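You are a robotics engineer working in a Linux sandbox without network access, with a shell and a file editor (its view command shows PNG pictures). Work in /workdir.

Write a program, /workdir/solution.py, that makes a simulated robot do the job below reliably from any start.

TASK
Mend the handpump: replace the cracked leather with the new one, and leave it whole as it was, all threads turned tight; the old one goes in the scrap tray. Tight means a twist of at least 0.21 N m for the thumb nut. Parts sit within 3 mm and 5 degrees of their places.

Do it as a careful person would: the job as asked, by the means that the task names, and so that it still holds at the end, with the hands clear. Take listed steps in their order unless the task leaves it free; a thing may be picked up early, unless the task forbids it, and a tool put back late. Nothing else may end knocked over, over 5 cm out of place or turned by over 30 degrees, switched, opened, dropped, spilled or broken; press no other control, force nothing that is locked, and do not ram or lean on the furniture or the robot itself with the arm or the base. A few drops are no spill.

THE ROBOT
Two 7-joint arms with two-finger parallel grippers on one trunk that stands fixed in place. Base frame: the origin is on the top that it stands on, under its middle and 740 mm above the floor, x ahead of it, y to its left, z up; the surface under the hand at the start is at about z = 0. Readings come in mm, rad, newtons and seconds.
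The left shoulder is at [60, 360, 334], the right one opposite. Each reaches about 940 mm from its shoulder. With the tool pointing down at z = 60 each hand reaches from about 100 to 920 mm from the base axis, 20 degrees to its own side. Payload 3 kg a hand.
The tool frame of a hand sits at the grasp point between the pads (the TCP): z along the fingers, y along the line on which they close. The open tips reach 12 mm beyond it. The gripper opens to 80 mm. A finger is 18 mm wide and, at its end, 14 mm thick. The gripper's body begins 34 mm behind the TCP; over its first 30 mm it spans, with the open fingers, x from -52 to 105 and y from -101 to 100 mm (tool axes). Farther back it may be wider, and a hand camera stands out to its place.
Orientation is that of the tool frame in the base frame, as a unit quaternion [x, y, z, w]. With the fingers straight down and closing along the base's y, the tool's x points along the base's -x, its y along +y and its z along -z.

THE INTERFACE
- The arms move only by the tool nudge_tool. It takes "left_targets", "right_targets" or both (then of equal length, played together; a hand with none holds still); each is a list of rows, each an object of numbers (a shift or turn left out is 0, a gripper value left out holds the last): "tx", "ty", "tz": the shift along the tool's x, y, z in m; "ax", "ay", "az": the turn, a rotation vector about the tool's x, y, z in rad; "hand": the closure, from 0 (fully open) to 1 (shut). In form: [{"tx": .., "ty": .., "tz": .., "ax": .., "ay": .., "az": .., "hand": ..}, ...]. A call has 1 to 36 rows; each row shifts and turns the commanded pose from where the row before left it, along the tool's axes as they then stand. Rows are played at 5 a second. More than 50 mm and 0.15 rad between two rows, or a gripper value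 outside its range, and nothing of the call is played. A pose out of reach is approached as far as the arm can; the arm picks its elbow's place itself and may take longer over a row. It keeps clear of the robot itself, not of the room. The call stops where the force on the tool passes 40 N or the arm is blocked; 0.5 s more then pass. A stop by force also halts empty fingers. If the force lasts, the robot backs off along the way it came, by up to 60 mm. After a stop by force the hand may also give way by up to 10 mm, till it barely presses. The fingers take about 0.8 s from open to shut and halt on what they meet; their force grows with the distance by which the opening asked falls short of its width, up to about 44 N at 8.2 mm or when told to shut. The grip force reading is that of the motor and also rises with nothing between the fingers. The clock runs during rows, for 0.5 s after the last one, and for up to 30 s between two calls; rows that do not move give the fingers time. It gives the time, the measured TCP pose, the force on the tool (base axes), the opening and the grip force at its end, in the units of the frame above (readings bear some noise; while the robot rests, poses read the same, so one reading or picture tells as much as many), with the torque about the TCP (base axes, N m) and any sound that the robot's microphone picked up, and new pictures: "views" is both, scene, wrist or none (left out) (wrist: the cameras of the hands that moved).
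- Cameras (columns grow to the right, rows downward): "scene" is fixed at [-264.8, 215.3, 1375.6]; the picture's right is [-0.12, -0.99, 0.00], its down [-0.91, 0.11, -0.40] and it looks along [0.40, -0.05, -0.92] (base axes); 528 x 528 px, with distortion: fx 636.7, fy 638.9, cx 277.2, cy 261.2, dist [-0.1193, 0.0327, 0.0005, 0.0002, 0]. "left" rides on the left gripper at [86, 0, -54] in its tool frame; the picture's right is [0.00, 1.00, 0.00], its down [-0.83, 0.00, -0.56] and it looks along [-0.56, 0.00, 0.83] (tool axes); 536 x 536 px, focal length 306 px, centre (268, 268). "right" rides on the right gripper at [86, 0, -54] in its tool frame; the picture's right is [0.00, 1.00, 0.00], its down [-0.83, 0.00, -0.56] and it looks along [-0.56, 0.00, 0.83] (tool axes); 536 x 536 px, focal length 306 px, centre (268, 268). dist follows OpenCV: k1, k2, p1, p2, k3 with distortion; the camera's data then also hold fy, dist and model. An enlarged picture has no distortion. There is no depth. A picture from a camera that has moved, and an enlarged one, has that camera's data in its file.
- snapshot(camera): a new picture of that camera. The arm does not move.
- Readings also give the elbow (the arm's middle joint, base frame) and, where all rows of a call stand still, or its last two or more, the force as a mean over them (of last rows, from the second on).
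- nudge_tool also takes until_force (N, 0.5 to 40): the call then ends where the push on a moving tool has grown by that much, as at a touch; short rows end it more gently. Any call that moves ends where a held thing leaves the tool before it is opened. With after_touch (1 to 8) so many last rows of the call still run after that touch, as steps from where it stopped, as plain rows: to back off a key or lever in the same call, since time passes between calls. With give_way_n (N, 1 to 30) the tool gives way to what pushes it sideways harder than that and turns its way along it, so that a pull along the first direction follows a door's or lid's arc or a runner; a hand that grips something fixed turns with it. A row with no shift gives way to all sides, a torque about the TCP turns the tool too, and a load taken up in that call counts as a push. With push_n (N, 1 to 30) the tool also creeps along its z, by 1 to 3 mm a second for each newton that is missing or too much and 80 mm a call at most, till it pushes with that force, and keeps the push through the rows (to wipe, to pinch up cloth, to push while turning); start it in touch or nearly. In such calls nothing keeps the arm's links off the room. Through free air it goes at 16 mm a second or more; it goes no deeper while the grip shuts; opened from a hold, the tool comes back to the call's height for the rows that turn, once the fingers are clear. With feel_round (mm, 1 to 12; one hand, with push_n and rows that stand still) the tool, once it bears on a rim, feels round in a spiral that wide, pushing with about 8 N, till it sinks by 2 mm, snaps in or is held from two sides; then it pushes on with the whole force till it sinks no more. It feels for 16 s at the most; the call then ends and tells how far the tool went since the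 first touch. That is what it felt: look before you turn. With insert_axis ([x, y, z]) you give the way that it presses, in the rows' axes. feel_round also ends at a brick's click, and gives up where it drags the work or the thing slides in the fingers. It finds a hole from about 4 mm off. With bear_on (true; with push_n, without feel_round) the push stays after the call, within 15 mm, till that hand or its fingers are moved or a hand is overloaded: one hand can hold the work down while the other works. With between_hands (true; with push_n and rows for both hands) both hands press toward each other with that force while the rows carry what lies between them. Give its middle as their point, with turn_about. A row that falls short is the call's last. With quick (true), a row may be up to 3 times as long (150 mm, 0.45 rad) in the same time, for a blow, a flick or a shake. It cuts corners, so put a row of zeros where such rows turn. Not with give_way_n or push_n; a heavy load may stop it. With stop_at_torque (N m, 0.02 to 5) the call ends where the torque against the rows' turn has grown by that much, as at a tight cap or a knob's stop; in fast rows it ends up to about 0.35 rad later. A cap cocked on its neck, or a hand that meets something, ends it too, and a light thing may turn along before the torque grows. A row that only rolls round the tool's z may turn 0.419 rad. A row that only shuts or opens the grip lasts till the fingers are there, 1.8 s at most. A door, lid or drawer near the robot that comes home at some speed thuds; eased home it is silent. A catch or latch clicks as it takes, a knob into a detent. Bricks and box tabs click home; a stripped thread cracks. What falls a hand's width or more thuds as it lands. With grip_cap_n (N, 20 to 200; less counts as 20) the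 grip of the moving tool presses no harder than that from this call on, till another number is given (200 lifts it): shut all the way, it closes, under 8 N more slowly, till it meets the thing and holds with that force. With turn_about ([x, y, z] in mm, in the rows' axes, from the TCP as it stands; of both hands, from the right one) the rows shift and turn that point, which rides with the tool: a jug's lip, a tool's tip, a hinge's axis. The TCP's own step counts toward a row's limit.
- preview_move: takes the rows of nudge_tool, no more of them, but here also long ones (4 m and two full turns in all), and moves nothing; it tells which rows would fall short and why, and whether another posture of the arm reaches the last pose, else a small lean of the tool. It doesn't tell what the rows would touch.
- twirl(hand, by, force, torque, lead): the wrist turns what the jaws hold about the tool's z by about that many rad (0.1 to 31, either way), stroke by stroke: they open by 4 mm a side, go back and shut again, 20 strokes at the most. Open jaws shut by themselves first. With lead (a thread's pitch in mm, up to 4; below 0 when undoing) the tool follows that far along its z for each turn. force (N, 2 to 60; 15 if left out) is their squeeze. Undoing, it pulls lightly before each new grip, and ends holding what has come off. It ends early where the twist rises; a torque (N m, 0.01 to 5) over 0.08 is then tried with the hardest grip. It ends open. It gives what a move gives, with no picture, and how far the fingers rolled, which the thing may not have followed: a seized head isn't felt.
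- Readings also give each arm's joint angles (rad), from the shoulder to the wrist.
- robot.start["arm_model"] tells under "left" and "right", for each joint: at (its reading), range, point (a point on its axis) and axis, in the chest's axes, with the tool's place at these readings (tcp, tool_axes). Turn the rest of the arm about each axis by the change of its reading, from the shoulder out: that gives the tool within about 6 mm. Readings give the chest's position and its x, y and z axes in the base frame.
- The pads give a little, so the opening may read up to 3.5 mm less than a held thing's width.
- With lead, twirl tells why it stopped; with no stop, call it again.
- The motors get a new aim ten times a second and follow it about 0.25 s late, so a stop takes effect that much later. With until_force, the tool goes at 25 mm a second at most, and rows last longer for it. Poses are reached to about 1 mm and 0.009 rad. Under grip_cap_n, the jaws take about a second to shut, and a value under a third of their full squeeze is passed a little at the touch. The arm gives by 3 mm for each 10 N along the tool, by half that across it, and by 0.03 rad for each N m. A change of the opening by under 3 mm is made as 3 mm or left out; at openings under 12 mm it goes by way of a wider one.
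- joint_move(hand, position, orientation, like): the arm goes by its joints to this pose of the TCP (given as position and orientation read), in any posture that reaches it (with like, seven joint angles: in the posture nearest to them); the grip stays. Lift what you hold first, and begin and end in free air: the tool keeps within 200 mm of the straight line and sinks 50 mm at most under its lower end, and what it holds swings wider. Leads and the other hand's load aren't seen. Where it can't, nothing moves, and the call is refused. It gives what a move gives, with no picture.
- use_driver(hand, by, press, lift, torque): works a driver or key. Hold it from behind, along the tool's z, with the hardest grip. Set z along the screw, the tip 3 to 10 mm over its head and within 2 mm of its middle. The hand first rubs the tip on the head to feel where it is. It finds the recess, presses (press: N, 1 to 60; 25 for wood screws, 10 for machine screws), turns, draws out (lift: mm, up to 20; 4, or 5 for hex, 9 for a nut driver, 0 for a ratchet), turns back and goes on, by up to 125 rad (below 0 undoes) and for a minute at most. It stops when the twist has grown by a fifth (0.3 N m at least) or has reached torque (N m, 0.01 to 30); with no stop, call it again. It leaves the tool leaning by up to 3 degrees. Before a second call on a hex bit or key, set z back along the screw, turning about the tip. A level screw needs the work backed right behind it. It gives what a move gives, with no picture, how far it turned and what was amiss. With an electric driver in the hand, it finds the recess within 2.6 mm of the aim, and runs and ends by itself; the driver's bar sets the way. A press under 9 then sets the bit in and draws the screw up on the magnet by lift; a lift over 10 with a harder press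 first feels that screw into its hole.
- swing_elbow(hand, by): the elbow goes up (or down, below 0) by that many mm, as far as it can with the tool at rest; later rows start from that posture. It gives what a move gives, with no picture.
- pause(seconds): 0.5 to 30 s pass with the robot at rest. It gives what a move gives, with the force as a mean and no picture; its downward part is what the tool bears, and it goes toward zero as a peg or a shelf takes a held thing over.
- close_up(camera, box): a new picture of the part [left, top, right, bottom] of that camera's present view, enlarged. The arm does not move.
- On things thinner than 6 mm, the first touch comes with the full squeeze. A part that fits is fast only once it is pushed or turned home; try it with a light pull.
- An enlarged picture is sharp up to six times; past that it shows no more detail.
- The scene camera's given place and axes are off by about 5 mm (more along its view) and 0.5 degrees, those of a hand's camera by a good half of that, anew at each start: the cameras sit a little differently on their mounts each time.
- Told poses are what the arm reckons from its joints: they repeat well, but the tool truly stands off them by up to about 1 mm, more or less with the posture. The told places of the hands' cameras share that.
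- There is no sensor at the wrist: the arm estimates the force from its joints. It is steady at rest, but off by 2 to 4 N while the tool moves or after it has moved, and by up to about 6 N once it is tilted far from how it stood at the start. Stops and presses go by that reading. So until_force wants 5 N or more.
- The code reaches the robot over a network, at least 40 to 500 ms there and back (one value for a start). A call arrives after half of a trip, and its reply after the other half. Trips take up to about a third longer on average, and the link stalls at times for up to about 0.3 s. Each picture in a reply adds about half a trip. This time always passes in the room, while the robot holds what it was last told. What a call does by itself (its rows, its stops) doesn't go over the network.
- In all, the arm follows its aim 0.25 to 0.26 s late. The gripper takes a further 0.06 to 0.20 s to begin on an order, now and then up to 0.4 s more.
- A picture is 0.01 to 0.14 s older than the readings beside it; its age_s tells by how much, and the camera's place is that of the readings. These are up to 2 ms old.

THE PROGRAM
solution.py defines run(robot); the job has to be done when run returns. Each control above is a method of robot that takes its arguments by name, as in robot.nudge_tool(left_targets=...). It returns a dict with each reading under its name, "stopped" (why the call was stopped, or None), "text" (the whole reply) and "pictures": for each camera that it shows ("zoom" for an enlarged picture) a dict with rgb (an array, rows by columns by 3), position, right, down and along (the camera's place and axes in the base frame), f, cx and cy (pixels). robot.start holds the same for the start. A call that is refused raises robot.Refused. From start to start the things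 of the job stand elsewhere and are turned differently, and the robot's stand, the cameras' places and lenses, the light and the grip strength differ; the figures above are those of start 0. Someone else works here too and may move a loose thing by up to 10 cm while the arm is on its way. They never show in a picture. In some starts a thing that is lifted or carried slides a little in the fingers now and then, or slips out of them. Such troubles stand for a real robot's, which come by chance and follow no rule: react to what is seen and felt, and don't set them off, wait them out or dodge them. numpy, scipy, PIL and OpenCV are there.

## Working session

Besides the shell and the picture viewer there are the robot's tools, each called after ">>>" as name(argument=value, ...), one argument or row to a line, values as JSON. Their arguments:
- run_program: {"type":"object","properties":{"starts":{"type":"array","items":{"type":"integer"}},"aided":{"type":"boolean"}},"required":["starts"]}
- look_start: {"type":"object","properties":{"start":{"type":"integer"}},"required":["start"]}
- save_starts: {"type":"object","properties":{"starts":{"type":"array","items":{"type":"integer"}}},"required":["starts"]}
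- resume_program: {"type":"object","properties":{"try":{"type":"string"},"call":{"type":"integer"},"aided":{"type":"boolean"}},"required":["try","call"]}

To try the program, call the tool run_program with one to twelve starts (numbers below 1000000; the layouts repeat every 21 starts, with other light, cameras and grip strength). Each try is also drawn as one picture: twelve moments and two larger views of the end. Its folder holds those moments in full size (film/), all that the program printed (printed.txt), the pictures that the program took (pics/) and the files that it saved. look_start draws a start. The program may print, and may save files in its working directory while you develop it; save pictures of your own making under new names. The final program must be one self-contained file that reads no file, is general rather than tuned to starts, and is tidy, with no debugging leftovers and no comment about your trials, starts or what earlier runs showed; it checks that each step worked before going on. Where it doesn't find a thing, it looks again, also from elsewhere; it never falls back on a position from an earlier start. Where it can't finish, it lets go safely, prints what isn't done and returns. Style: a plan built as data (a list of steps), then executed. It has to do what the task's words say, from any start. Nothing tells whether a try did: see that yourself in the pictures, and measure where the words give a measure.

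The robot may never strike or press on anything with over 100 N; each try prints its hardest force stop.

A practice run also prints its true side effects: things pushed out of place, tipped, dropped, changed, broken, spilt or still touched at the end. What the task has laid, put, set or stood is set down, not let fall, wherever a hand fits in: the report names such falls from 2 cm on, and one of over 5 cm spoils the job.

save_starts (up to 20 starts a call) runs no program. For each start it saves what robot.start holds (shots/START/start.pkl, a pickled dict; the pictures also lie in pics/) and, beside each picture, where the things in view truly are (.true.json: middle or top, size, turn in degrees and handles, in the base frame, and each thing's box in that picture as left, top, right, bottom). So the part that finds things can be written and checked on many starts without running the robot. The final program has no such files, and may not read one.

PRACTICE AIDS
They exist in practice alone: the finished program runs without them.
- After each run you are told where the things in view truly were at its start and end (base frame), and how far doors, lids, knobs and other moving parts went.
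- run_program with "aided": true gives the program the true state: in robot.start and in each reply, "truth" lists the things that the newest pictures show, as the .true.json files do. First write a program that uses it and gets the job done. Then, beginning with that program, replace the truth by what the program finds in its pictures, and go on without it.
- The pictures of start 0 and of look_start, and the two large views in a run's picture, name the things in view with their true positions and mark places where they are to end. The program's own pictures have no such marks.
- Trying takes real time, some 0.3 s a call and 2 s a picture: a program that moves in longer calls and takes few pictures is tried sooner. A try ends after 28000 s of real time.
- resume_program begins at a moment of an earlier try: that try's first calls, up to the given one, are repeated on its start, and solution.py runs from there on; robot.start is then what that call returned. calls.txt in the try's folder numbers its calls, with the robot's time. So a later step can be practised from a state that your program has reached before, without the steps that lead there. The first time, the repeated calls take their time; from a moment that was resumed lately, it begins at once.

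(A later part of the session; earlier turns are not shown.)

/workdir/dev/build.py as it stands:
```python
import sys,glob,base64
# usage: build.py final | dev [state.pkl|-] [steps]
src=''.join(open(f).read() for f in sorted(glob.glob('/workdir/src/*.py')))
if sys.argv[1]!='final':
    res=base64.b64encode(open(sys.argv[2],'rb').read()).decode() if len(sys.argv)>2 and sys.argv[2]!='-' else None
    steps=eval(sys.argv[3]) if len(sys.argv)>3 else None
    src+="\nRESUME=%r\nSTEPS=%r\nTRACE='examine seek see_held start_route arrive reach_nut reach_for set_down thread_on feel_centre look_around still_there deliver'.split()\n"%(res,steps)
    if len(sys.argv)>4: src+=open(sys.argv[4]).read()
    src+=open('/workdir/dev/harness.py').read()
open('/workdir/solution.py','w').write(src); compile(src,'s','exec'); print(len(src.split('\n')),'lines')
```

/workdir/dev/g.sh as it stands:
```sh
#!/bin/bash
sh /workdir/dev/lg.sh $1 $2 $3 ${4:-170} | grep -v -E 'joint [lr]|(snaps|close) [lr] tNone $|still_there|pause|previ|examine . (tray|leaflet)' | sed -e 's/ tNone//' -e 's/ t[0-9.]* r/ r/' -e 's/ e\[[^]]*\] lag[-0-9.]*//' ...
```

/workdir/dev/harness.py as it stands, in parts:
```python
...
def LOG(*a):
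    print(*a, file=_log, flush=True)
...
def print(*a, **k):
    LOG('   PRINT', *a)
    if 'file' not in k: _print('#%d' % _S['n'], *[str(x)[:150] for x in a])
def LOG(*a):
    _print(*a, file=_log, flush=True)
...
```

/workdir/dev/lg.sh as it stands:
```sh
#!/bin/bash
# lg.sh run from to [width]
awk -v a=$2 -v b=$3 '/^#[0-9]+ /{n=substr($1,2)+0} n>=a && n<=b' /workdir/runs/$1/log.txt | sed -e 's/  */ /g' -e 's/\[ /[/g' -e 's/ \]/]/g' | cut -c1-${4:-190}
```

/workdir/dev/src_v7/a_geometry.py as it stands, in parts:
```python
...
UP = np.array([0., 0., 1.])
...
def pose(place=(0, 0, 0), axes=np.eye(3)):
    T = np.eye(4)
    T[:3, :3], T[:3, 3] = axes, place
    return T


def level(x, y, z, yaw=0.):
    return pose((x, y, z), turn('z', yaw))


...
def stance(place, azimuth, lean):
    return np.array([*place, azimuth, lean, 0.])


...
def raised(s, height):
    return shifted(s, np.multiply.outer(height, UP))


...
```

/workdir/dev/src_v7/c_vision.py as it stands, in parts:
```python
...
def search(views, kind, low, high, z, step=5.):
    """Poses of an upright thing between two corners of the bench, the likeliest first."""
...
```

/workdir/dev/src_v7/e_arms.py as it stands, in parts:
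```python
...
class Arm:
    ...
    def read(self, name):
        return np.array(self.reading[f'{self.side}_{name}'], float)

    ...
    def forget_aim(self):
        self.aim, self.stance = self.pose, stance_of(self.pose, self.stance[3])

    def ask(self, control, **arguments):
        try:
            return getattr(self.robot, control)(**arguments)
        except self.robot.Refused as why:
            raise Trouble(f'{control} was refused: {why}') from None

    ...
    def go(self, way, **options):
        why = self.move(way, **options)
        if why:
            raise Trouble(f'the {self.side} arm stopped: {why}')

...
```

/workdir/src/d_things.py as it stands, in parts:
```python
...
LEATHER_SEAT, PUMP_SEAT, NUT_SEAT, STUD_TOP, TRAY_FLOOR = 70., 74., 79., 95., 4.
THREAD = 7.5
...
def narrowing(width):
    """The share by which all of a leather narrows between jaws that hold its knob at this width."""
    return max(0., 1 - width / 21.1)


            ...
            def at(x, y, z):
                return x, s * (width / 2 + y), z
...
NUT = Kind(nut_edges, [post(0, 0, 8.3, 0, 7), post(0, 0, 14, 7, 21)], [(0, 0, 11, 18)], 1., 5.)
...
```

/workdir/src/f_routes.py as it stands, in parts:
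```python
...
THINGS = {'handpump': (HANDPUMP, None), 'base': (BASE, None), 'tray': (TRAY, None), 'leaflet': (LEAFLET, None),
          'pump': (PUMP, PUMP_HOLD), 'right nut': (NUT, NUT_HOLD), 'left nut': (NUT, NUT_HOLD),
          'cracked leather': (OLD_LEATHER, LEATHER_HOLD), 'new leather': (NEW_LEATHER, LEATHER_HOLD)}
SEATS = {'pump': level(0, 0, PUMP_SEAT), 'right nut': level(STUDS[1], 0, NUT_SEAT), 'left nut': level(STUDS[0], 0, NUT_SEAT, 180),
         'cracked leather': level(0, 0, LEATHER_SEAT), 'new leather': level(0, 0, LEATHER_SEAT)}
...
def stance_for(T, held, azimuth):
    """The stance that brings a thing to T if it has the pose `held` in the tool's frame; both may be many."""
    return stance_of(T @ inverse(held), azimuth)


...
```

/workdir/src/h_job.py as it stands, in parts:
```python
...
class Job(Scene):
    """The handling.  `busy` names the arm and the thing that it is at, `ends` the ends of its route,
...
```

>>> run_program(
  starts=[106,107,108,110,111,112,116,118,119,120,121,122],
  aided=true,
)

```text
start 106: the program ran to its end; ended at 1990 s after 908 calls; force stops 0; side effects: none; picture: runs/035_start106/film.png
truly, at the start (base frame, mm): new leather middle [120.0, -231.0, 11.0], turned -6.0 degrees; brass pump middle [197.0, -70.0, 156.0], turned -90.0 degrees; thumb nut middle [186.0, -8.0, 89.0], turned -90.0 degrees; thumb nut middle [186.0, -132.0, 89.0], turned -90.0 degrees; cracked leather middle [186.0, -70.0, 81.0], turned -90.0 degrees; scrap top [185.0, 143.0, 4.0], turned -94.0 degrees; pump leaflet middle [518.0, -236.0, 133.0], turned -86.0 degrees
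truly, at the end (base frame, mm): new leather middle [187.0, -70.0, 81.0], turned -90.0 degrees; brass pump middle [196.0, -70.0, 156.0], turned -90.0 degrees; thumb nut middle [186.0, -8.0, 89.0], turned -62.0 degrees; thumb nut middle [186.0, -132.0, 89.0], turned -90.0 degrees; cracked leather middle [188.0, 139.0, 15.0], turned -94.0 degrees; scrap top [185.0, 143.0, 4.0], turned -94.0 degrees; pump leaflet middle [518.0, -236.0, 133.0], turned -86.0 degrees
#387 lay the new leather on the base: the fingers do not get round the new leather
#908 Done. Twist in N m: left nut 0.46, right nut 0.76

start 107: the program ran to its end; ended at 1515 s after 644 calls; force stops 0; side effects: none; picture: runs/035_start107/film.png
truly, at the start (base frame, mm): new leather middle [111.0, -181.0, 11.0], turned -140.0 degrees; brass pump middle [197.0, -20.0, 156.0], turned -90.0 degrees; thumb nut middle [186.0, 42.0, 89.0], turned -90.0 degrees; thumb nut middle [186.0, -82.0, 89.0], turned -90.0 degrees; scrap top [221.0, 189.0, 4.0], turned -78.0 degrees; pump leaflet middle [496.0, -164.0, 133.0], turned -99.0 degrees
truly, at the end (base frame, mm): new leather middle [186.0, -21.0, 81.0], turned -89.0 degrees; brass pump middle [197.0, -21.0, 156.0], turned -90.0 degrees; thumb nut middle [186.0, 42.0, 89.0], turned -142.0 degrees; thumb nut middle [186.0, -82.0, 89.0], turned -129.0 degrees; cracked leather middle [226.0, 192.0, 15.0], turned -78.0 degrees; scrap top [221.0, 189.0, 4.0], turned -78.0 degrees
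#644 Done. Twist in N m: left nut 0.61, right nut 0.61

start 108: the program ran to its end; ended at 1559 s after 658 calls; force stops 0; side effects: none; picture: runs/035_start108/film.png
truly, at the start (base frame, mm): new leather middle [90.0, -187.0, 11.0], turned 150.0 degrees; brass pump middle [197.0, 30.0, 156.0], turned -90.0 degrees; thumb nut middle [186.0, 92.0, 89.0], turned -90.0 degrees; thumb nut middle [186.0, -32.0, 89.0], turned -90.0 degrees; cracked leather middle [186.0, 30.0, 81.0], turned -90.0 degrees; scrap top [331.0, 333.0, 4.0], turned -59.0 degrees; pump leaflet middle [500.0, -216.0, 133.0], turned -80.0 degrees; scrap tray middle [331.0, 333.0, 16.0], turned -59.0 degrees
truly, at the end (base frame, mm): new leather middle [186.0, 30.0, 81.0], turned -91.0 degrees; brass pump middle [197.0, 29.0, 156.0], turned -91.0 degrees; thumb nut middle [186.0, 92.0, 89.0], turned -139.0 degrees; thumb nut middle [186.0, -32.0, 89.0], turned -137.0 degrees; cracked leather middle [329.0, 334.0, 15.0], turned -59.0 degrees; scrap top [331.0, 333.0, 4.0], turned -59.0 degrees; pump leaflet middle [500.0, -216.0, 133.0], turned -80.0 degrees
#658 Done. Twist in N m: left nut 0.49, right nut 0.73

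start 110: the program ran to its end; ended at 1693 s after 802 calls; force stops 0; side effects: none; picture: runs/035_start110/film.png
truly, at the start (base frame, mm): new leather middle [-2.0, -198.0, 11.0], turned -107.0 degrees; brass pump middle [147.0, -20.0, 156.0], turned -90.0 degrees; thumb nut middle [136.0, 42.0, 89.0], turned -90.0 degrees; thumb nut middle [136.0, -82.0, 89.0], turned -90.0 degrees; cracked leather middle [136.0, -20.0, 81.0], turned -90.0 degrees; scrap top [316.0, 150.0, 4.0], turned -114.0 degrees; pump leaflet middle [427.0, -310.0, 133.0], turned -81.0 degrees; scrap tray middle [316.0, 150.0, 16.0], turned -114.0 degrees
truly, at the end (base frame, mm): new leather middle [136.0, -19.0, 81.0], turned -90.0 degrees; brass pump middle [147.0, -21.0, 156.0], turned -90.0 degrees; thumb nut middle [136.0, 42.0, 89.0], turned -138.0 degrees; thumb nut middle [136.0, -82.0, 89.0], turned -76.0 degrees; cracked leather middle [319.0, 149.0, 15.0], turned -106.0 degrees; scrap top [316.0, 150.0, 4.0], turned -114.0 degrees; pump leaflet middle [427.0, -310.0, 133.0], turned -81.0 degrees
#802 Done. Twist in N m: left nut 0.76, right nut 0.64

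start 111: the program ran to its end; ended at 2046 s after 909 calls; force stops 0; side effects: none; picture: runs/035_start111/film.png
truly, at the start (base frame, mm): new leather middle [75.0, -217.0, 11.0], turned -32.0 degrees; brass pump middle [147.0, -20.0, 156.0], turned -90.0 degrees; thumb nut middle [136.0, 42.0, 89.0], turned -90.0 degrees; thumb nut middle [136.0, -82.0, 89.0], turned -90.0 degrees; scrap top [237.0, 291.0, 4.0], turned -117.0 degrees; pump leaflet middle [398.0, -176.0, 133.0], turned -98.0 degrees
truly, at the end (base frame, mm): new leather middle [137.0, -19.0, 81.0], turned -90.0 degrees; brass pump middle [147.0, -21.0, 156.0], turned -90.0 degrees; thumb nut middle [136.0, 42.0, 89.0], turned -148.0 degrees; thumb nut middle [136.0, -82.0, 89.0], turned -123.0 degrees; cracked leather middle [236.0, 293.0, 15.0], turned -134.0 degrees; scrap top [237.0, 291.0, 4.0], turned -117.0 degrees; pump leaflet middle [398.0, -176.0, 133.0], turned -98.0 degrees
#909 Done. Twist in N m: left nut 0.52, right nut 0.58

start 112: the program ran to its end; ended at 1585 s after 648 calls; force stops 0; side effects: none; picture: runs/035_start112/film.png
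truly, at the start (base frame, mm): new leather middle [181.0, -163.0, 11.0], turned 93.0 degrees; brass pump middle [197.0, 30.0, 156.0], turned -90.0 degrees; thumb nut middle [186.0, 92.0, 89.0], turned -90.0 degrees; thumb nut middle [186.0, -32.0, 89.0], turned -90.0 degrees; cracked leather middle [186.0, 30.0, 81.0], turned -90.0 degrees; scrap top [339.0, 266.0, 4.0], turned -64.0 degrees; pump leaflet middle [369.0, -324.0, 133.0], turned -96.0 degrees; scrap tray middle [339.0, 266.0, 16.0], turned -64.0 degrees
truly, at the end (base frame, mm): new leather middle [187.0, 30.0, 81.0], turned -90.0 degrees; brass pump middle [196.0, 31.0, 156.0], turned -90.0 degrees; thumb nut middle [186.0, 92.0, 89.0], turned -71.0 degrees; thumb nut middle [186.0, -32.0, 89.0], turned -134.0 degrees; cracked leather middle [344.0, 266.0, 15.0], turned -64.0 degrees; scrap top [339.0, 266.0, 4.0], turned -64.0 degrees; pump leaflet middle [369.0, -324.0, 133.0], turned -96.0 degrees
#648 Done. Twist in N m: left nut 0.51, right nut 0.69

start 116: the program ran to its end; ended at 1937 s after 900 calls; force stops 0; side effects: none; picture: runs/035_start116/film.png
truly, at the start (base frame, mm): new leather middle [121.0, -184.0, 11.0], turned -51.0 degrees; brass pump middle [197.0, 30.0, 156.0], turned -90.0 degrees; thumb nut middle [186.0, 92.0, 89.0], turned -90.0 degrees; thumb nut middle [186.0, -32.0, 89.0], turned -90.0 degrees; scrap top [315.0, 225.0, 4.0], turned -92.0 degrees; pump leaflet middle [467.0, -273.0, 133.0], turned -97.0 degrees; scrap tray middle [315.0, 225.0, 16.0], turned -92.0 degrees
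truly, at the end (base frame, mm): new leather middle [187.0, 29.0, 81.0], turned -90.0 degrees; brass pump middle [197.0, 29.0, 156.0], turned -90.0 degrees; thumb nut middle [186.0, 92.0, 89.0], turned -129.0 degrees; thumb nut middle [186.0, -32.0, 89.0], turned -123.0 degrees; cracked leather middle [314.0, 225.0, 15.0], turned -92.0 degrees; scrap top [315.0, 225.0, 4.0], turned -92.0 degrees; pump leaflet middle [467.0, -273.0, 133.0], turned -97.0 degrees
#245 lift off the pump: the left arm stopped: stopped in row 4 (left hand): the held thing left the tool; the commanded pose is now the measured one
#328 lift off the pump: the pump is not to be seen
#483 the left arm does not get there
#900 Done. Twist in N m: left nut 0.36, right nut 0.54

start 118: the program ran to its end; ended at 1470 s after 674 calls; force stops 0; side effects: none; picture: runs/035_start118/film.png
truly, at the start (base frame, mm): new leather middle [187.0, -209.0, 11.0], turned -110.0 degrees; brass pump middle [197.0, -20.0, 156.0], turned -90.0 degrees; thumb nut middle [186.0, 42.0, 89.0], turned -90.0 degrees; thumb nut middle [186.0, -82.0, 89.0], turned -90.0 degrees; cracked leather middle [186.0, -20.0, 81.0], turned -90.0 degrees; pump leaflet middle [400.0, -382.0, 133.0], turned -93.0 degrees
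truly, at the end (base frame, mm): new leather middle [186.0, -19.0, 81.0], turned -90.0 degrees; brass pump middle [197.0, -20.0, 156.0], turned -90.0 degrees; thumb nut middle [186.0, 42.0, 89.0], turned -152.0 degrees; thumb nut middle [186.0, -82.0, 89.0], turned 168.0 degrees; cracked leather middle [241.0, 283.0, 15.0], turned 37.0 degrees; scrap top [243.0, 283.0, 4.0], turned -126.0 degrees; pump leaflet middle [400.0, -382.0, 133.0], turned -93.0 degrees
#674 Done. Twist in N m: left nut 0.62, right nut 0.48

start 119: the program ran to its end; ended at 2376 s after 1014 calls; force stops 0; side effects: none; picture: runs/035_start119/film.png
truly, at the start (base frame, mm): new leather middle [116.0, -194.0, 11.0], turned 147.0 degrees; brass pump middle [197.0, 30.0, 156.0], turned -90.0 degrees; thumb nut middle [186.0, 92.0, 89.0], turned -90.0 degrees; thumb nut middle [186.0, -32.0, 89.0], turned -90.0 degrees; cracked leather middle [186.0, 30.0, 81.0], turned -90.0 degrees; pump leaflet middle [404.0, -298.0, 133.0], turned -87.0 degrees; scrap tray middle [339.0, 215.0, 16.0], turned -125.0 degrees
truly, at the end (base frame, mm): new leather middle [185.0, 30.0, 81.0], turned -89.0 degrees; brass pump middle [197.0, 31.0, 156.0], turned -89.0 degrees; thumb nut middle [186.0, 92.0, 89.0], turned -105.0 degrees; thumb nut middle [186.0, -32.0, 89.0], turned 25.0 degrees; cracked leather middle [341.0, 214.0, 15.0], turned -143.0 degrees; scrap top [340.0, 215.0, 4.0], turned -126.0 degrees; pump leaflet middle [404.0, -298.0, 133.0], turned -87.0 degrees
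#315 lay the new leather on the base: the fingers do not get round the new leather
#658 turn the right nut tight: the right nut is not where it was
#741 turn the right nut tight: the right nut lies otherwise than it seemed
#1014 Done. Twist in N m: left nut 0.64, right nut 0.58

start 120: the program ran to its end; ended at 1803 s after 760 calls; force stops 0; side effects: none; picture: runs/035_start120/film.png
truly, at the start (base frame, mm): new leather middle [170.0, -113.0, 11.0], turned -43.0 degrees; brass pump middle [147.0, 80.0, 156.0], turned -90.0 degrees; thumb nut middle [136.0, 142.0, 89.0], turned -90.0 degrees; thumb nut middle [136.0, 18.0, 89.0], turned -90.0 degrees; cracked leather middle [136.0, 80.0, 81.0], turned -90.0 degrees; scrap top [241.0, 350.0, 4.0], turned -75.0 degrees; pump leaflet middle [446.0, -100.0, 133.0], turned -91.0 degrees
truly, at the end (base frame, mm): new leather middle [136.0, 79.0, 81.0], turned -90.0 degrees; brass pump middle [147.0, 79.0, 156.0], turned -90.0 degrees; thumb nut middle [136.0, 142.0, 89.0], turned -162.0 degrees; thumb nut middle [136.0, 18.0, 89.0], turned -131.0 degrees; cracked leather middle [242.0, 349.0, 15.0], turned 118.0 degrees; scrap top [241.0, 350.0, 4.0], turned -75.0 degrees
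#760 Done. Twist in N m: left nut 0.59, right nut 0.55

start 121: the program ran to its end; ended at 1817 s after 822 calls; force stops 0; side effects: none; picture: runs/035_start121/film.png
truly, at the start (base frame, mm): new leather middle [78.0, -171.0, 11.0], turned -126.0 degrees; brass pump middle [147.0, 80.0, 156.0], turned -90.0 degrees; thumb nut middle [136.0, 142.0, 89.0], turned -90.0 degrees; thumb nut middle [136.0, 18.0, 89.0], turned -90.0 degrees; scrap top [308.0, 334.0, 4.0], turned -120.0 degrees; scrap tray middle [308.0, 334.0, 16.0], turned -120.0 degrees; pump leaflet middle [414.0, -194.0, 133.0], turned -107.0 degrees
truly, at the end (base frame, mm): new leather middle [136.0, 79.0, 81.0], turned -90.0 degrees; brass pump middle [148.0, 80.0, 156.0], turned -90.0 degrees; thumb nut middle [136.0, 142.0, 89.0], turned -131.0 degrees; thumb nut middle [136.0, 18.0, 89.0], turned -158.0 degrees; cracked leather middle [307.0, 334.0, 15.0], turned -121.0 degrees; scrap top [308.0, 334.0, 4.0], turned -120.0 degrees; pump leaflet middle [414.0, -194.0, 133.0], turned -107.0 degrees
#822 Done. Twist in N m: left nut 0.72, right nut 0.46

start 122: the program ran to its end; ended at 2157 s after 932 calls; force stops 0; side effects: none; picture: runs/035_start122/film.png
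truly, at the start (base frame, mm): new leather middle [7.0, -177.0, 11.0], turned -53.0 degrees; brass pump middle [147.0, -20.0, 156.0], turned -90.0 degrees; thumb nut middle [136.0, 42.0, 89.0], turned -90.0 degrees; thumb nut middle [136.0, -82.0, 89.0], turned -90.0 degrees; cracked leather middle [136.0, -20.0, 81.0], turned -90.0 degrees; scrap top [278.0, 275.0, 4.0], turned -79.0 degrees; pump leaflet middle [387.0, -370.0, 133.0], turned -99.0 degrees; scrap tray middle [278.0, 275.0, 16.0], turned -79.0 degrees
truly, at the end (base frame, mm): new leather middle [137.0, -20.0, 81.0], turned -91.0 degrees; brass pump middle [147.0, -21.0, 156.0], turned -90.0 degrees; thumb nut middle [136.0, 42.0, 89.0], turned -54.0 degrees; thumb nut middle [136.0, -82.0, 89.0], turned -100.0 degrees; cracked leather middle [279.0, 277.0, 15.0], turned -79.0 degrees; scrap top [278.0, 275.0, 4.0], turned -79.0 degrees; pump leaflet middle [387.0, -370.0, 133.0], turned -99.0 degrees
#339 the left arm does not get there
#375 the left arm does not get there
#421 the left arm does not get there
#460 the left arm does not get there
#932 Done. Twist in N m: left nut 0.68, right nut 0.52
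```

```bash
cd /workdir && mkdir -p dev/keep/035 && cp -r runs/035_start1{06,16,19,22} dev/keep/035/ && rm -rf dev/src_v8 && cp -r src dev/src_v8 && sh dev/g.sh 035_start106 380 392 200 | tail -12; echo; sh dev/g.sh 035_start119 308 318 200| tail -9; echo; sh dev/g.sh 035_start119 615 760 150 | grep -v -E 'arrive|fit see|examine . (pump|left|new|cracked)' | head -70
```

```text
 > arrive left new leather [1.06 0.48 0.33 2.25 -0.79 0.21 0.76] [0.71 1.11 0.79 1.36 -0.62 0.8 -0.74] . -> True [0.6s]
 > start_route new leather (121.2 -229.8 -0.0 y-6.3 t0.0) . False -> left [2.2s]
 > examine . new leather (121.2 -229.8 -0.0 y-6.3 t0.0) 1.4 -> (119.9 -231.6 -0.0 y-6.4 t0.0) share 0.85 n 87 [0.1s]
#386 nudge l r1 [117.1 -216.8 72. 103.78 15.81 -0.03] F[0.9 -0.3 -1.3] w43.9 g0 
#387 nudge l r11 [119.4 -229.3 28.1 103.68 15.87 -0.1] F[-1.2 0.3 0.7] w43.9 g0 ["left hand out of reach, approached as far as the arm can: row 10 (row 10: the
 !! reach_for left new leather (121.2 -229.8 -0.0 y-6.3 t0.0) [121.2 -229.78 19.2 103.68 16. 0.] -> the fingers do not get round the new leather
 PRINT lay the new leather on the base: the fingers do not get round the new leather
#388 nudge l r2 [119.4 -229.3 28.3 103.68 15.87 -0.1] F[-1.2 0.2 0.8] w43.9 g0 
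#389 nudge l r7 [115.2 -210.3 95.6 103.68 15.87 -0.1] F[1.7 -0.3 0.3] w43.9 g0 

 > arrive left new leather [0.81 0.48 0.67 2.32 -1.49 0.54 -1.14] [0.61 0.05 0.7 2.51 -0.24 1.02 -0.25] . -> True [1.5s]
 > start_route new leather (185.9 29.8 70.0 y-89.7 t0.0) . True -> left [18.2s]
 > examine . new leather (117.5 -186.4 -0.0 y147.3 t0.0) 1.4 -> (116.3 -194.0 -0.0 y147.7 t0.0) share 0.97 n 102 [0.1s]
#314 nudge l r1 [99.3 -178.1 69.1 -42.15 -25.01 0.02] F[-2.2 0.5 1.3] w43.7 g0 
#315 nudge l r11 [111.2 -189.9 32.7 -42.17 -25.05 0.12] F[-0.9 -0.3 1.9] w43.7 g0 ["left hand out of reach, approached as far as the arm can: row 9 (row 9: th
 !! reach_for left new leather (117.5 -186.4 -0.0 y147.3 t0.0) [117.54 -186.41 19.2 -42.65 -25. -0.] -> the fingers do not get round the new leather
 PRINT lay the new leather on the base: the fingers do not get round the new leather
#316 nudge l r2 [111.2 -189.8 32.8 -42.15 -25.01 0.02] F[-0.8 -0.4 1.9] w43.7 g0 
#317 nudge l r7 [90.1 -169.6 95.6 -42.15 -25.01 0.02] F[-0.9 0.4 1.3] w43.7 g0 

#615 nudge l r2 [185.7 -35.9 118.3 -89.62 25.07 -0.17] F[0.9 -0.3 0.5] w27.0 g48 
#616 nudge l r10 [184.9 -35.7 111.1 -89.53 25.16 -0.11] F[-0.6 0. 1.9] w27.0 g47 STOP
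#617 nudge l r6 [185.1 -35.8 110.9 -89.53 25.16 -0.11] F[0.1 0.5 1.2] w27.0 g48 STOP
#618 nudge l r3 [185.1 -35.4 119.4 -89.53 25.16 -0.11] F[0.4 0. 0.2] w27.0 g48 
#619 nudge l r1 [185.2 -35.5 119.3 -89.53 25.16 -0.11] F[0.3 0. 0.2] w27.0 g48 
#620 close l thumb n[185 -36 113] y-105 t5 
 > see_held left right nut (4.7 -0.7 18.1 y0.1 t155.1) . -> (3.5 -0.8 19.2 y0.1 t155.1) abs (186.0 -30.5 100.5 y-89.6 t0.2) [0.1s]
#621 nudge l r2 [184.9 -38.1 119.4 -89.62 25.07 -0.17] F[-0.3 -0.2 1.1] w27.0 g48 
#622 nudge l r10 [185.6 -38.7 110.6 -89.53 25.16 -0.11] F[0. -0.6 2.1] w27.0 g48 STOP
#623 nudge l r6 [185.7 -38.7 110.3 -89.53 25.16 -0.11] F[0.7 0.2 1.8] w27.0 g48 STOP
#624 nudge l r3 [185.7 -38.8 120.4 -89.62 25.07 -0.17] F[0.3 -0.5 1.3] w27.0 g48 
#625 nudge l r1 [185.6 -37.3 120. -89.53 25.16 -0.11] F[0. -0.7 1.8] w27.0 g48 
#626 close l thumb n[185 -38 114] y-105 t7 
 > see_held left right nut (3.5 -0.8 19.2 y0.1 t155.1) . -> (0.2 -0.2 22.0 y0.1 t155.1) abs (185.8 -28.1 100.1 y-89.6 t0.2) [0.1s]
#627 nudge l r2 [185.4 -40.2 119.9 -89.53 25.16 -0.11] F[0.8 0.3 2.2] w27.0 g48 
#628 nudge l r10 [186. -40.2 110.2 -89.53 25.16 -0.11] F[0.1 -0.7 1.7] w27.0 g48 STOP
#629 nudge l r5 [186.3 -40.2 109.7 -89.53 25.16 -0.11] F[0.5 0.5 0.8] w27.0 g48 STOP
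 > thread_on left right nut End[186.15 -32.13 104. -89.83 25. 0.] -> None [0.7s]
 > deliver left right nut End[390.05 61.55 17.5 -10. 25. 0.] End[186.15 -32.13 104. -89.83 25. 0.] -> None [0.9s]
#630 nudge l r2 [186.3 -40.3 109.8 -89.53 25.16 -0.11] F[0.4 0.4 1.1] w40.0 g0 ['heard: thud']
#631 nudge l r7 [186.3 -70.4 173.5 -89.53 25.16 -0.11] F[0.8 -0.9 0.7] w40.0 g0 
#637 snaps l thumb n[255 -298 13] y-172 t90 
 > seek cracked leather . . -> False [1.9s]
=== step 13 ('right nut',) after call 648
#652 nudge l r1 [299.5 359.8 681.3 -179.77 -4.01 -0.11] F[-0.1 0.4 0.9] w40.0 g0 
 > examine . right nut (186.1 -32.1 86.5 y-89.8 t0.0) 1.4 -> (195.6 -26.8 86.5 y-89.8 t0.0) share 0.32 n 23 [0.1s]
 !! reach_for left right nut (186.1 -32.1 86.5 y-89.8 t0.0) [186.15 -32.13 104. -77.83 25. 0.] -> the right nut is not where it was
 !! reach_nut right nut -> the right nut is not where it was
 PRINT turn the right nut tight: the right nut is not where it was
=== step 13 () after call 658
 > seek cracked leather . . -> False [2.0s]
 > examine . right nut (255.3 -301.4 0.0 y0.0 t0.0) -> (252.6 -290.0 14.0 y92.0 t90.0) share 0.79 n 123 [1.8s]
 > examine . right nut (550.7 -0.7 0.0 y-0.0 t0.0) -> (566.6 -16.5 14.0 y-46.4 t90.0) share 0.49 n 18 [1.5s]
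 > examine . right nut (518.5 -8.9 0.0 y0.0 t0.0) -> (533.0 -6.6 6.5 y170.0 t51.0) share 0.67 n 16 [1.5s]
 > seek right nut . . -> True [5.4s]
=== step 13 ('right nut',) after call 683
 > start_route right nut (252.6 -290.0 14.0 y92.0 t90.0) . False -> None [4.0s]
#687 nudge l r1 [299.5 360.2 681. -179.88 -4.24 -0.11] F[1.3 0.5 1.] w40.0 g0 
 > start_route right nut (252.6 -290.0 14.0 y92.0 t90.0) . False -> left [1.3s]
 > examine . right nut (252.6 -290.0 14.0 y92.0 t90.0) 1.4 -> (252.8 -287.0 14.0 y95.4 t90.0) share 0.82 n 41 [0.1s]
#695 nudge l r1 [266. -296.3 71. -171.46 -11.86 -0.04] F[0.8 0.9 2.] w40.0 g0 
#696 nudge l r11 [254.7 -297.8 16.1 -171.46 -11.86 -0.04] F[-1.1 0.6 0.8] w40.0 g0 
 > reach_for left right nut (252.6 -290.0 14.0 y92.0 t90.0) [254.13 -300.37 16. 188.39 -12. 0.] -> (-0.1 10.9 2.1 y179.8 t90.0) [0.1s]
#697 nudge l r2 [254.6 -297.6 16.1 -171.46 -11.86 -0.04] F[-1.1 0.5 0.7] w21.1 g48 
#698 nudge l r6 [255. -297.8 32.6 -171.46 -11.86 -0.04] F[-1.3 0.1 -0.1] w21.1 g48 
#699 nudge l r1 [254. -300.6 32.6 -171.46 -11.86 -0.04] F[-0.4 -0.5 0.2] w21.1 g48 
#700 nudge l r22 [177.9 -176.6 48.9 -150.16 -11.89 -0.04] F[-0.9 -0.3 1.2] w21.1 g48 
#701 close l thumb n[178 -177 47] y-150 t90 
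 > see_held left right nut (-0.1 10.9 2.1 y179.8 t90.0) . -> (-0.7 10.5 2.1 y179.8 t90.0) abs (172.9 -167.4 46.7 y-144.0 t90.0) [0.1s]
#702 nudge l r1 [178. -176.9 49.4 -150.16 -11.89 -0.04] F[-0.9 -0.1 1.4] w21.1 g48 
#703 nudge l r21 [178.7 -177.5 16.2 -150.16 -11.89 -0.04] F[-1.4 -0.1 2.9] w21.1 g48 STOP
 > set_down left right nut End[178.25 -176.97 16. 210. -12. -0.] -> None [0.0s]
 > deliver left right nut End[254.13 -300.37 16. 188.39 -12. 0.] End[178.25 -176.97 16. 210. -12. -0.] -> None [0.2s]
#704 nudge l r2 [178.3 -176.9 16.3 -150.16 -11.89 -0.04] F[-1.1 -0.1 2.8] w40.0 g0 
#705 nudge l r8 [190.2 -170.3 84.6 -150.16 -11.89 -0.04] F[-0.6 0. 0.3] w40.0 g0 
=== step 13 () after call 705
#712 snaps l thumb n[179 -178 13] y-150 t90 
 > seek cracked leather . . -> False [1.5s]
 > examine . right nut (183.3 -172.7 0.0 y0.0 t0.0) -> (170.1 -185.8 6.5 y16.4 t51.0) share 0.66 n 88 [1.7s]
 > examine . right nut (606.0 -4.4 0.0 y0.0 t0.0) -> (613.0 -9.7 21.0 y-180.0 t180.0) share 0.38 n 13 [1.7s]
 > examine . right nut (555.7 -1.1 0.0 y-0.0 t0.0) -> (538.2 -0.1 6.5 y-13.4 t51.0) share 0.33 n 7 [1.6s]
 > examine . right nut (-88.2 -109.7 0.0 y0.0 t0.0) -> (-93.6 -127.9 14.0 y88.4 t90.0) share 0.62 n 10 [1.3s]
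 > examine . right nut (143.7 -68.2 0.0 y-0.0 t0.0) -> (130.8 -66.3 6.5 y1.3 t51.0) share 0.53 n 26 [1.0s]
 > examine . right nut (309.9 249.1 4.0 y0.0 t0.0) -> (303.4 244.6 10.5 y112.8 t51.0) share 0.63 n 27 [1.8s]
 > seek right nut . . -> True [11.9s]
=== step 13 ('right nut',) after call 731
#735 nudge l r1 [299.6 359.6 681.8 -179.99 -3.9 -0.23] F[-0.6 -0.7 0.7] w40.0 g0 
 > start_route right nut (170.1 -185.8 6.5 y16.4 t51.0) . False -> left [2.4s]
 > examine . right nut (170.1 -185.8 6.5 y16.4 t51.0) 1.4 -> (174.0 -168.2 14.0 y-67.0 t90.0) share 0.88 n 69 [1.2s]
 !! reach_for left right nut (170.1 -185.8 6.5 y16.4 t51.0) [180.58 -182.76 17.5 16.41 12. 0.] -> the right nut lies otherwise than it seemed
```

```bash
cd /workdir && sh dev/g.sh 035_start119 590 616 170 | grep -v -E 'arrive|examine . (pump|left|new|cracked)' | tail -32; grep -E '^#(59[0-9]|60[0-9]) ' runs/035_start119/log.txt | grep -o 'thumb n\[[^]]*\] y[-0-9]* t[0-9]*' 
```

```text
#591 nudge l r1 [300.1 359.9 681. 179.89 -4.01 -0.23] F[-1. 0.7 1.1] w39.6 g0 
 > start_route right nut (186.1 -32.1 86.5 y-89.8 t0.0) . True -> left [5.4s]
 > examine . right nut (390.1 61.5 -0.0 y-30.0 t0.0) 1.4 -> (389.2 60.3 -0.0 y-30.0 t0.0) share 0.90 n 66 [0.1s]
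#600 nudge l r1 [411.9 56.6 67.3 -9.88 24.92 -0.05] F[-1.3 0. 1.] w39.6 g0 
#601 nudge l r11 [389.4 60. 17.2 -9.88 24.92 -0.05] F[0.3 0.1 1.2] w39.6 g0 
 > reach_for left right nut (390.1 61.5 -0.0 y-10.0 t0.0) [390.05 61.55 17.5 -10. 25. 0.] -> (7.1 -0.2 15.7 y0.1 t155.1) [0.1s]
#602 nudge l r2 [389.5 60. 17.5 -9.88 24.81 -0.06] F[0.2 -0.2 1.5] w27.0 g48 
#603 nudge l r6 [388.9 60.1 33.3 -9.88 24.81 -0.06] F[-0.4 -0.1 1.5] w27.0 g48 
#604 nudge l r2 [389.7 61.7 50.2 -9.88 24.81 -0.06] F[-0.5 0.3 1.9] w27.0 g48 
#605 nudge l r26 [186.2 -31.8 120.4 -89.53 25. -0.11] F[1. 0.3 2.] w27.0 g48 
#606 close l thumb n[186 -33 113] y-105 t0 
 fit see_held 1 (186.5 -31.8 120.4 y-89.8 t0.0) share 0.74 n 42 moved [-0.01 0.25 -0.01]
 > see_held left right nut (7.1 -0.2 15.7 y0.1 t155.1) . -> (7.1 -0.5 15.7 y0.1 t155.1) abs (186.7 -31.6 103.2 y-89.6 t0.1) [0.1s]
#607 nudge l r1 [186.1 -32.2 118.2 -89.53 25.16 -0.11] F[0.7 -0.5 1.2] w27.0 g48 
#608 close l thumb n[186 -34 111] y-105 t0 
 fit see_held 1 (186.2 -32.1 118.2 y-89.7 t0.0) share 0.68 n 39 moved [-0.12 0.09 -0.03]
 > see_held left right nut (7.1 -0.5 15.7 y0.1 t155.1) . -> (7.1 -0.5 15.7 y0.1 t155.1) abs (186.6 -31.9 101.0 y-89.6 t0.2) [0.1s]
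#609 nudge l r2 [185.9 -32. 117.1 -89.53 25.16 -0.11] F[0.4 -0.8 1.3] w27.0 g48 
#610 nudge l r10 [185.9 -32. 110.4 -89.53 25.16 -0.11] F[1.2 -0.4 1.5] w27.0 g48 STOP
#611 nudge l r6 [186. -32. 110.1 -89.53 25.16 -0.11] F[-0.3 -0.6 2.5] w27.0 g47 STOP
#612 nudge l r3 [185.5 -31.7 118.5 -89.53 25.16 -0.11] F[-0.4 -1.2 -0.8] w27.0 g48 
#613 nudge l r1 [185.5 -31.8 118.4 -89.53 25.16 -0.11] F[-0.3 -1.3 -0.9] w27.0 g48 
#614 close l thumb n[185 -33 112] y-105 t3 
 fit see_held 1 (185.7 -28.6 117.2 y-89.7 t0.0) share 0.71 n 39 moved [-3.16 0.26 -1.18]
 > see_held left right nut (7.1 -0.5 15.7 y0.1 t155.1) . -> (4.7 -0.7 18.1 y0.1 t155.1) abs (186.2 -28.4 100.0 y-89.6 t0.2) [0.1s]
#615 nudge l r2 [185.7 -35.9 118.3 -89.62 25.07 -0.17] F[0.9 -0.3 0.5] w27.0 g48 
#616 nudge l r10 [184.9 -35.7 111.1 -89.53 25.16 -0.11] F[-0.6 0. 1.9] w27.0 g47 STOP
thumb n[186 -33 113] y-105 t0
thumb n[186 -34 111] y-105 t0
```

```bash
cd /workdir && cat > dev/t56.py <<'EOF'
import glob,re,sys
from collections import defaultdict
S=defaultdict(list)
for run in sorted(sum((glob.glob(p) for p in sys.argv[1:]),[])):
    L=open(run+'/log.txt').read().split('\n'); n=0
    for k,l in enumerate(L):
        if '> see_held' in l: n+=1
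        if '> reach_for' in l: n=0
        m=re.search(r'(>|!!) thread_on (\w+) (.*?) End\[(.*?)\]',l)
        if m:
            s=[float(x) for x in m.group(4).split()]
            S[m.group(3).split()[-1]].append('%s%s:%d%s'%(run.split('start')[1],m.group(2)[0],n-1,'' if s[4] in(25,0,-55) else '(%d)'%s[4])+('!' if m.group(1)=='!!' else ''))
for k,v in S.items(): print(k,len(v),' '.join(v))
EOF
python3 dev/t56.py 'runs/035*' 'dev/keep/032/*' 'dev/keep/033/*'; grep -l feel_round dev/*.py dev/src_v*/*.py | head; ls runs/035_start119/state_1[23]*
```

```text
leather 24 61l:1 62l:1 64l:1 65l:1(-12) 66l:1(-25) 67l:1 68l:1(10) 77l:1(-25) 79l:1(10) 80l:1 85l:1 88l:1 106l:3(16) 107l:1(-12) 108l:1(-25) 110l:1(10) 111l:1 112l:1(-25) 116l:4(16) 118l:1 119l:2(22) 120l:1(10) 121l:1(10) 122r:1(-12)
pump 22 61l:1(-48) 62l:1 64r:1 65l:1(-48) 66r:1 68r:1(-48) 77l:1 79l:1 80r:1(-48) 85l:1(-48) 106r:1 107l:1 108r:1 110r:1(-48) 111r:1(-48) 112l:1 116r:1 118r:1 119l:1 120l:1 121l:1 122r:1(-48)
nut 41 61r:1 61l:1 62r:1 62l:1 64r:1 64l:1 65r:1 65l:1 66r:1 66l:1 68r:1 68l:1 77r:1 77l:1 79r:1 79l:1 106r:1 106l:1 107r:1 107l:1 108r:1 108l:1 110r:1 110l:1 111r:1 111l:1 112r:1 112l:1 116r:1 116l:1 118r:1 118l:1 119r:1 119l:4 119r:1(-45) 120r:1 120l:1 121r:3 121l:1 122r:1 122l:4
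runs/035_start119/state_12_587.pkl
runs/035_start119/state_13_648.pkl
runs/035_start119/state_13_658.pkl
runs/035_start119/state_13_683.pkl
runs/035_start119/state_13_705.pkl
runs/035_start119/state_13_731.pkl
runs/035_start119/state_13_762.pkl
runs/035_start119/state_13_785.pkl
runs/035_start119/state_13_808.pkl
runs/035_start119/state_13_830.pkl
runs/035_start119/state_13_852.pkl
runs/035_start119/state_13_891.pkl
```

```bash
cd /workdir && for s in 121 122 106 116; do echo "== $s"; python3 - <<EOF
import re
L=open('runs/035_start$s/log.txt').read().split('\n'); buf=[]
for l in L:
    if '> reach_for' in l: buf=[]
    buf.append(l)
    if re.search(r'> thread_on',l) and sum('> see_held' in b for b in buf)>2:
        for b in buf:
            b=re.sub(r' +',' ',b).replace('[ ','[').replace(' ]',']')
            if '> reach_for' in b: print(' ',b[:120])
            if '> see_held' in b: print('   seen',b.split('->')[1][:80])
            if 'see_base' in b: print('   base',b[14:90])
            m=re.search(r'(thumb n|new lea)\[1[38]\d -?\d+ (9\d|1\d\d)\] y\S+ t\d+',b)
            if m: print('   TRUE',m.group(0))
            if 'stopped' in b: print('   stop',re.search(r'r\d+ (\[.*?\])',b).group(1),re.search(r'F\[.*?\]',b).group(0))
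        print(' ',l[:100])
EOF
done | cut -c1-130
```

```text
== 121
   > reach_for right left nut (360.9 120.8 -0.0 y90.0 t0.0) [360.88 120.84 17.5 50. 25. -0.] -> (7.3 0.1 15.6 y-42.7 t154.
   TRUE thumb n[137 143 114] y-68 t0
   seen  (7.3 0.1 15.6 y-42.7 t154.8) abs (136.9 142.0 102.8 y90.0 t0.0) [0.1s]
   TRUE thumb n[138 143 111] y-68 t0
   seen  (7.3 0.1 15.6 y-42.7 t154.8) abs (136.7 142.0 100.4 y90.0 t0.0) [0.2s]
   stop [135.7 141.7 110.2 50.11 25.17 0.1] F[-0.6 1.5 2.7]
   stop [135.5 141.6 109.9 50.11 25.17 0.1] F[-1.6 1.4 1.9]
   TRUE thumb n[137 143 111] y-68 t0
   seen  (7.3 0.1 15.6 y-42.7 t154.8) abs (135.6 141.5 100.5 y90.0 t0.0) [0.2s]
   stop [135.8 141.3 110.1 50.11 25.17 0.1] F[-1.5 0. 1.7]
   stop [135.6 141.2 109.8 50.11 25.17 0.1] F[-1.7 1. 1.]
   TRUE thumb n[137 143 112] y-68 t0
   seen  (7.3 0.1 15.6 y-42.7 t154.8) abs (135.9 141.4 101.3 y90.0 t0.0) [0.1s]
   stop [134.7 141.1 104.1 50.11 25.17 0.1] F[-2. 0.4 1.8]
     > thread_on right left nut End[136.24 142.14 104.    49.97  25.    -0.  ] -> None [0.5s]
== 122
   > reach_for left right nut (180.6 -209.2 0.0 y-20.0 t0.0) [180.59 -209.23 17.5 20. 25. 0.] -> (7.0 -0.0 15.9 y42.8 t155
   TRUE thumb n[137 -82 113] y-63 t0
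   seen  (7.0 -0.0 15.9 y42.8 t155.2) abs (135.7 -81.2 102.5 y-89.8 t0.1) [0.1s]
   TRUE thumb n[137 -83 111] y-63 t0
   seen  (7.0 -0.0 15.9 y42.8 t155.2) abs (135.9 -81.7 100.7 y-90.0 t0.1) [0.1s]
   stop [136.3 -82.2 109.9 -49.81 24.9 -0.16] F[-0.2 1.3 -0.7]
   stop [136.2 -82. 109.6 -49.81 24.9 -0.16] F[0.4 0.7 1.1]
   TRUE thumb n[136 -83 111] y-63 t0
   seen  (7.0 -0.0 15.9 y42.8 t155.2) abs (135.8 -81.6 100.8 y-89.8 t0.1) [0.1s]
   stop [136.5 -82. 109.8 -49.81 24.9 -0.16] F[-0.2 0.9 1.1]
   stop [136.3 -81.9 109.3 -49.81 24.9 -0.16] F[-0.2 -0.4 -0.7]
   TRUE thumb n[136 -83 112] y-63 t1
   seen  (7.2 0.4 15.0 y42.8 t155.2) abs (135.7 -82.4 102.3 y-89.8 t0.1) [0.1s]
   stop [136.3 -82.5 109.7 -49.81 24.9 -0.16] F[-0.5 0.5 0.7]
   stop [136.2 -82.4 109.2 -49.81 24.9 -0.16] F[-0.5 0.5 0.2]
   TRUE thumb n[137 -82 111] y-63 t2
   seen  (7.2 0.4 15.0 y42.8 t155.2) abs (136.8 -82.0 101.0 y-89.8 t0.1) [0.1s]
   stop [136.2 -81.3 109. -49.81 24.9 -0.16] F[-0.9 -1.2 -1.]
   stop [135.7 -81.4 103.8 -49.89 24.84 -0.03] F[-1.8 -3. -0.8]
     > thread_on left right nut End[136.03 -81.92 104.   -49.79  25.     0.  ] -> None [0.7s]
== 106
   > reach_for left new leather (272.2 -419.0 -0.0 y-59.8 t0.0) [272.16 -418.96 19.2 105.17 16. -0.] -> (5.1 0.2 18.5 y164
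   TRUE new lea[186 -69 123] y-90 t0
   seen  (4.8 0.1 18.2 y164.3 t164.9) abs (185.8 -70.6 112.4 y-89.3 t1.2) [0.2s]
   TRUE new lea[186 -69 112] y-89 t1
   seen  (4.7 0.2 18.0 y164.1 t165.2) abs (186.0 -70.0 101.1 y-88.7 t0.6) [0.2s]
   base 1 (186.9 -69.7 0.1 y-90.1 t0.0) share 0.72 n 28 moved [-0.15 1.11 0.13]
   stop [186.9 -71.1 109.3 75.4 14.68 -0.75] F[-1.2 -2.9 0.4]
   stop [188. -71.6 103.4 75.66 14.9 -0.67] F[0.3 -4.5 0.6]
   TRUE new lea[187 -71 112] y-89 t6
   seen  (3.8 0.5 17.9 y163.2 t160.5) abs (187.0 -70.7 101.5 y-88.6 t4.7) [0.2s]
   base 1 (186.9 -68.9 0.2 y-90.1 t0.0) share 0.71 n 35 moved [-1.01 1.14 0.24]
   stop [187.6 -67.3 113. 75.02 19.25 -0.84] F[0.2 -0.2 0.1]
   stop [187.2 -66.9 113. 75.02 19.25 -0.84] F[0. -0.2 -0.7]
   TRUE new lea[187 -68 112] y-90 t1
   seen  (3.4 0.3 17.4 y163.5 t161.9) abs (186.6 -69.1 101.5 y-89.2 t1.3) [0.2s]
   base 1 (186.5 -69.9 0.1 y-90.0 t0.0) share 0.63 n 26 moved [0.04 0.67 0.09]
   stop [186.5 -69.1 88.7 75.34 18.29 -0.61] F[0.1 -1.3 1.7]
     > thread_on left new leather End[185.79 -69.9   89.2   75.15  16.     0.  ] -> None [0.8s]
== 116
   > reach_for left new leather (210.3 -238.6 -0.0 y-30.1 t0.0) [210.32 -238.64 19.2 -30.1 16. -0.] -> (4.7 -0.2 18.4 y0.1
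   TRUE new lea[186 29 123] y-90 t0
   seen  (3.7 0.1 18.4 y0.1 t165.3) abs (186.2 31.1 112.1 y-90.3 t1.5) [0.2s]
   TRUE new lea[186 28 112] y-90 t1
   seen  (3.7 0.2 18.7 y-0.0 t165.1) abs (186.1 29.8 100.5 y-90.1 t0.3) [0.2s]
   base 1 (186.1 29.5 1.2 y-89.9 t0.0) share 0.95 n 35 moved [0.34 -0.11 1.16]
   stop [186.1 28.2 112.5 -90.11 14.87 0.42] F[1.3 -1.3 2.2]
   stop [186.2 28. 112.5 -90.11 14.87 0.42] F[1.9 -1.5 1.7]
   TRUE new lea[186 28 114] y-90 t0
   seen  (3.7 0.2 19.0 y-0.1 t165.8) abs (185.7 29.3 102.2 y-90.0 t0.9) [0.2s]
   base 1 (185.9 29.5 1.3 y-89.9 t0.0) share 0.97 n 35 moved [0.36 -0.34 1.26]
   stop [185.7 28.6 112.4 -90.08 14.46 0.01] F[1. 0. 1.6]
   stop [185.8 29.1 111.9 -90.08 14.46 0.01] F[-0.3 -1.2 1.6]
   seen  (3.5 0.1 19.1 y-0.2 t166.2) abs (186.0 29.5 102.4 y-89.9 t0.5) [0.2s]
   base 1 (186.0 30.0 1.2 y-89.9 t0.0) share 0.90 n 36 moved [-0.13 -0.18 1.22]
   stop [185.7 27.2 112.8 -90.16 13.81 0.02] F[1.2 0.5 2.5]
   stop [186.5 27.5 112.6 -90.16 13.81 0.02] F[0. -2.2 1.3]
   TRUE new lea[187 28 114] y-90 t0
   seen  (3.3 0.1 18.9 y-0.3 t166.9) abs (186.7 30.2 102.1 y-89.9 t0.7) [0.2s]
   base 1 (186.2 29.2 1.3 y-89.9 t0.0) share 0.90 n 36 moved [0.59 -0.05 1.25]
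   stop [186.7 29.4 88.3 -90.07 13.24 0.09] F[0.3 -0.1 0.2]
     > thread_on left new leather End[186.22  29.83  89.2  -90.11  16.    -0.  ] -> None [1.1s]
```

```bash
cd /workdir && sh dev/lg.sh 035_start119 637 648 170 | grep -E 'still|examine . right' ; cat > dev/x8.py <<'EOF'

def thread_test(self, arm, name, goal):
    clear = STUD_TOP - SEATS[name][2, 3]
    rests = THREAD * (THINGS[name][0] is NUT)
    base = self.at['base']
    def over_seat(height, aside=(0, 0)):
        skew = np.degrees(narrowing(arm.width) * self.held[1, 0] * self.held[1, 1])
        return stance_for(base @ level(*aside, height, skew) @ SEATS[name], self.held, goal.grip[3])
    def truth():
        r = arm.robot.snapshot(camera=arm.side)
        t = [t for t in r['truth'] if 'centre' in t and t['name'][:3] == {'r': 'thu', 'l': 'thu', 'n': 'new', 'p': 'bra'}[name[0]]]
        return [(x['centre'], x['yaw'], x.get('tilt')) for x in t if np.linalg.norm(np.array(x['centre'][:2]) - arm.pose[:2, 3]) < 25]
    for aside in ((0, 0), (-3, 0), (0, 2), (1.5, 0), (-4.5, -2), (2, 2), (-1.5, -3)):
        arm.go([over_seat(clear + 5, aside)] * 2, step=5.)
        before = truth()
        arm.go([over_seat(clear + 1.5, aside)] * 2, step=5.)
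        axis = (arm.aim[:3, :3].T @ -UP).round(4).tolist()
        arm.reading = arm.ask('nudge_tool', **{f'{arm.side}_targets': [{}] * 3}, push_n=PUSH, feel_round=4., insert_axis=axis)
        arm.forget_aim()
        print(aside, before, '->', (arm.pose[:3, 3] - over_seat(rests)[:3]).round(1), truth(), 'w', arm.width)
        print([l for l in arm.reading['text'].split('\n') if 'fe' in l or 'stop' in l][:1])
        LOG(arm.reading['text'][:600])
        arm.go([raised(arm.stance, over_seat(clear + 5)[2] - arm.stance[2])], step=3.)
    raise SystemError
PUSH = 8.
Job.thread_on = thread_test
EOF
python3 dev/build.py dev runs/035_start119/state_12_587.pkl 1 dev/x8.py
```

```text
 > still_there cracked leather . -> False [0.2s]
 > still_there right nut . -> True [0.0s]
 > still_there tray . -> True [0.2s]
 > still_there leaflet . -> True [0.2s]
2058 lines
```

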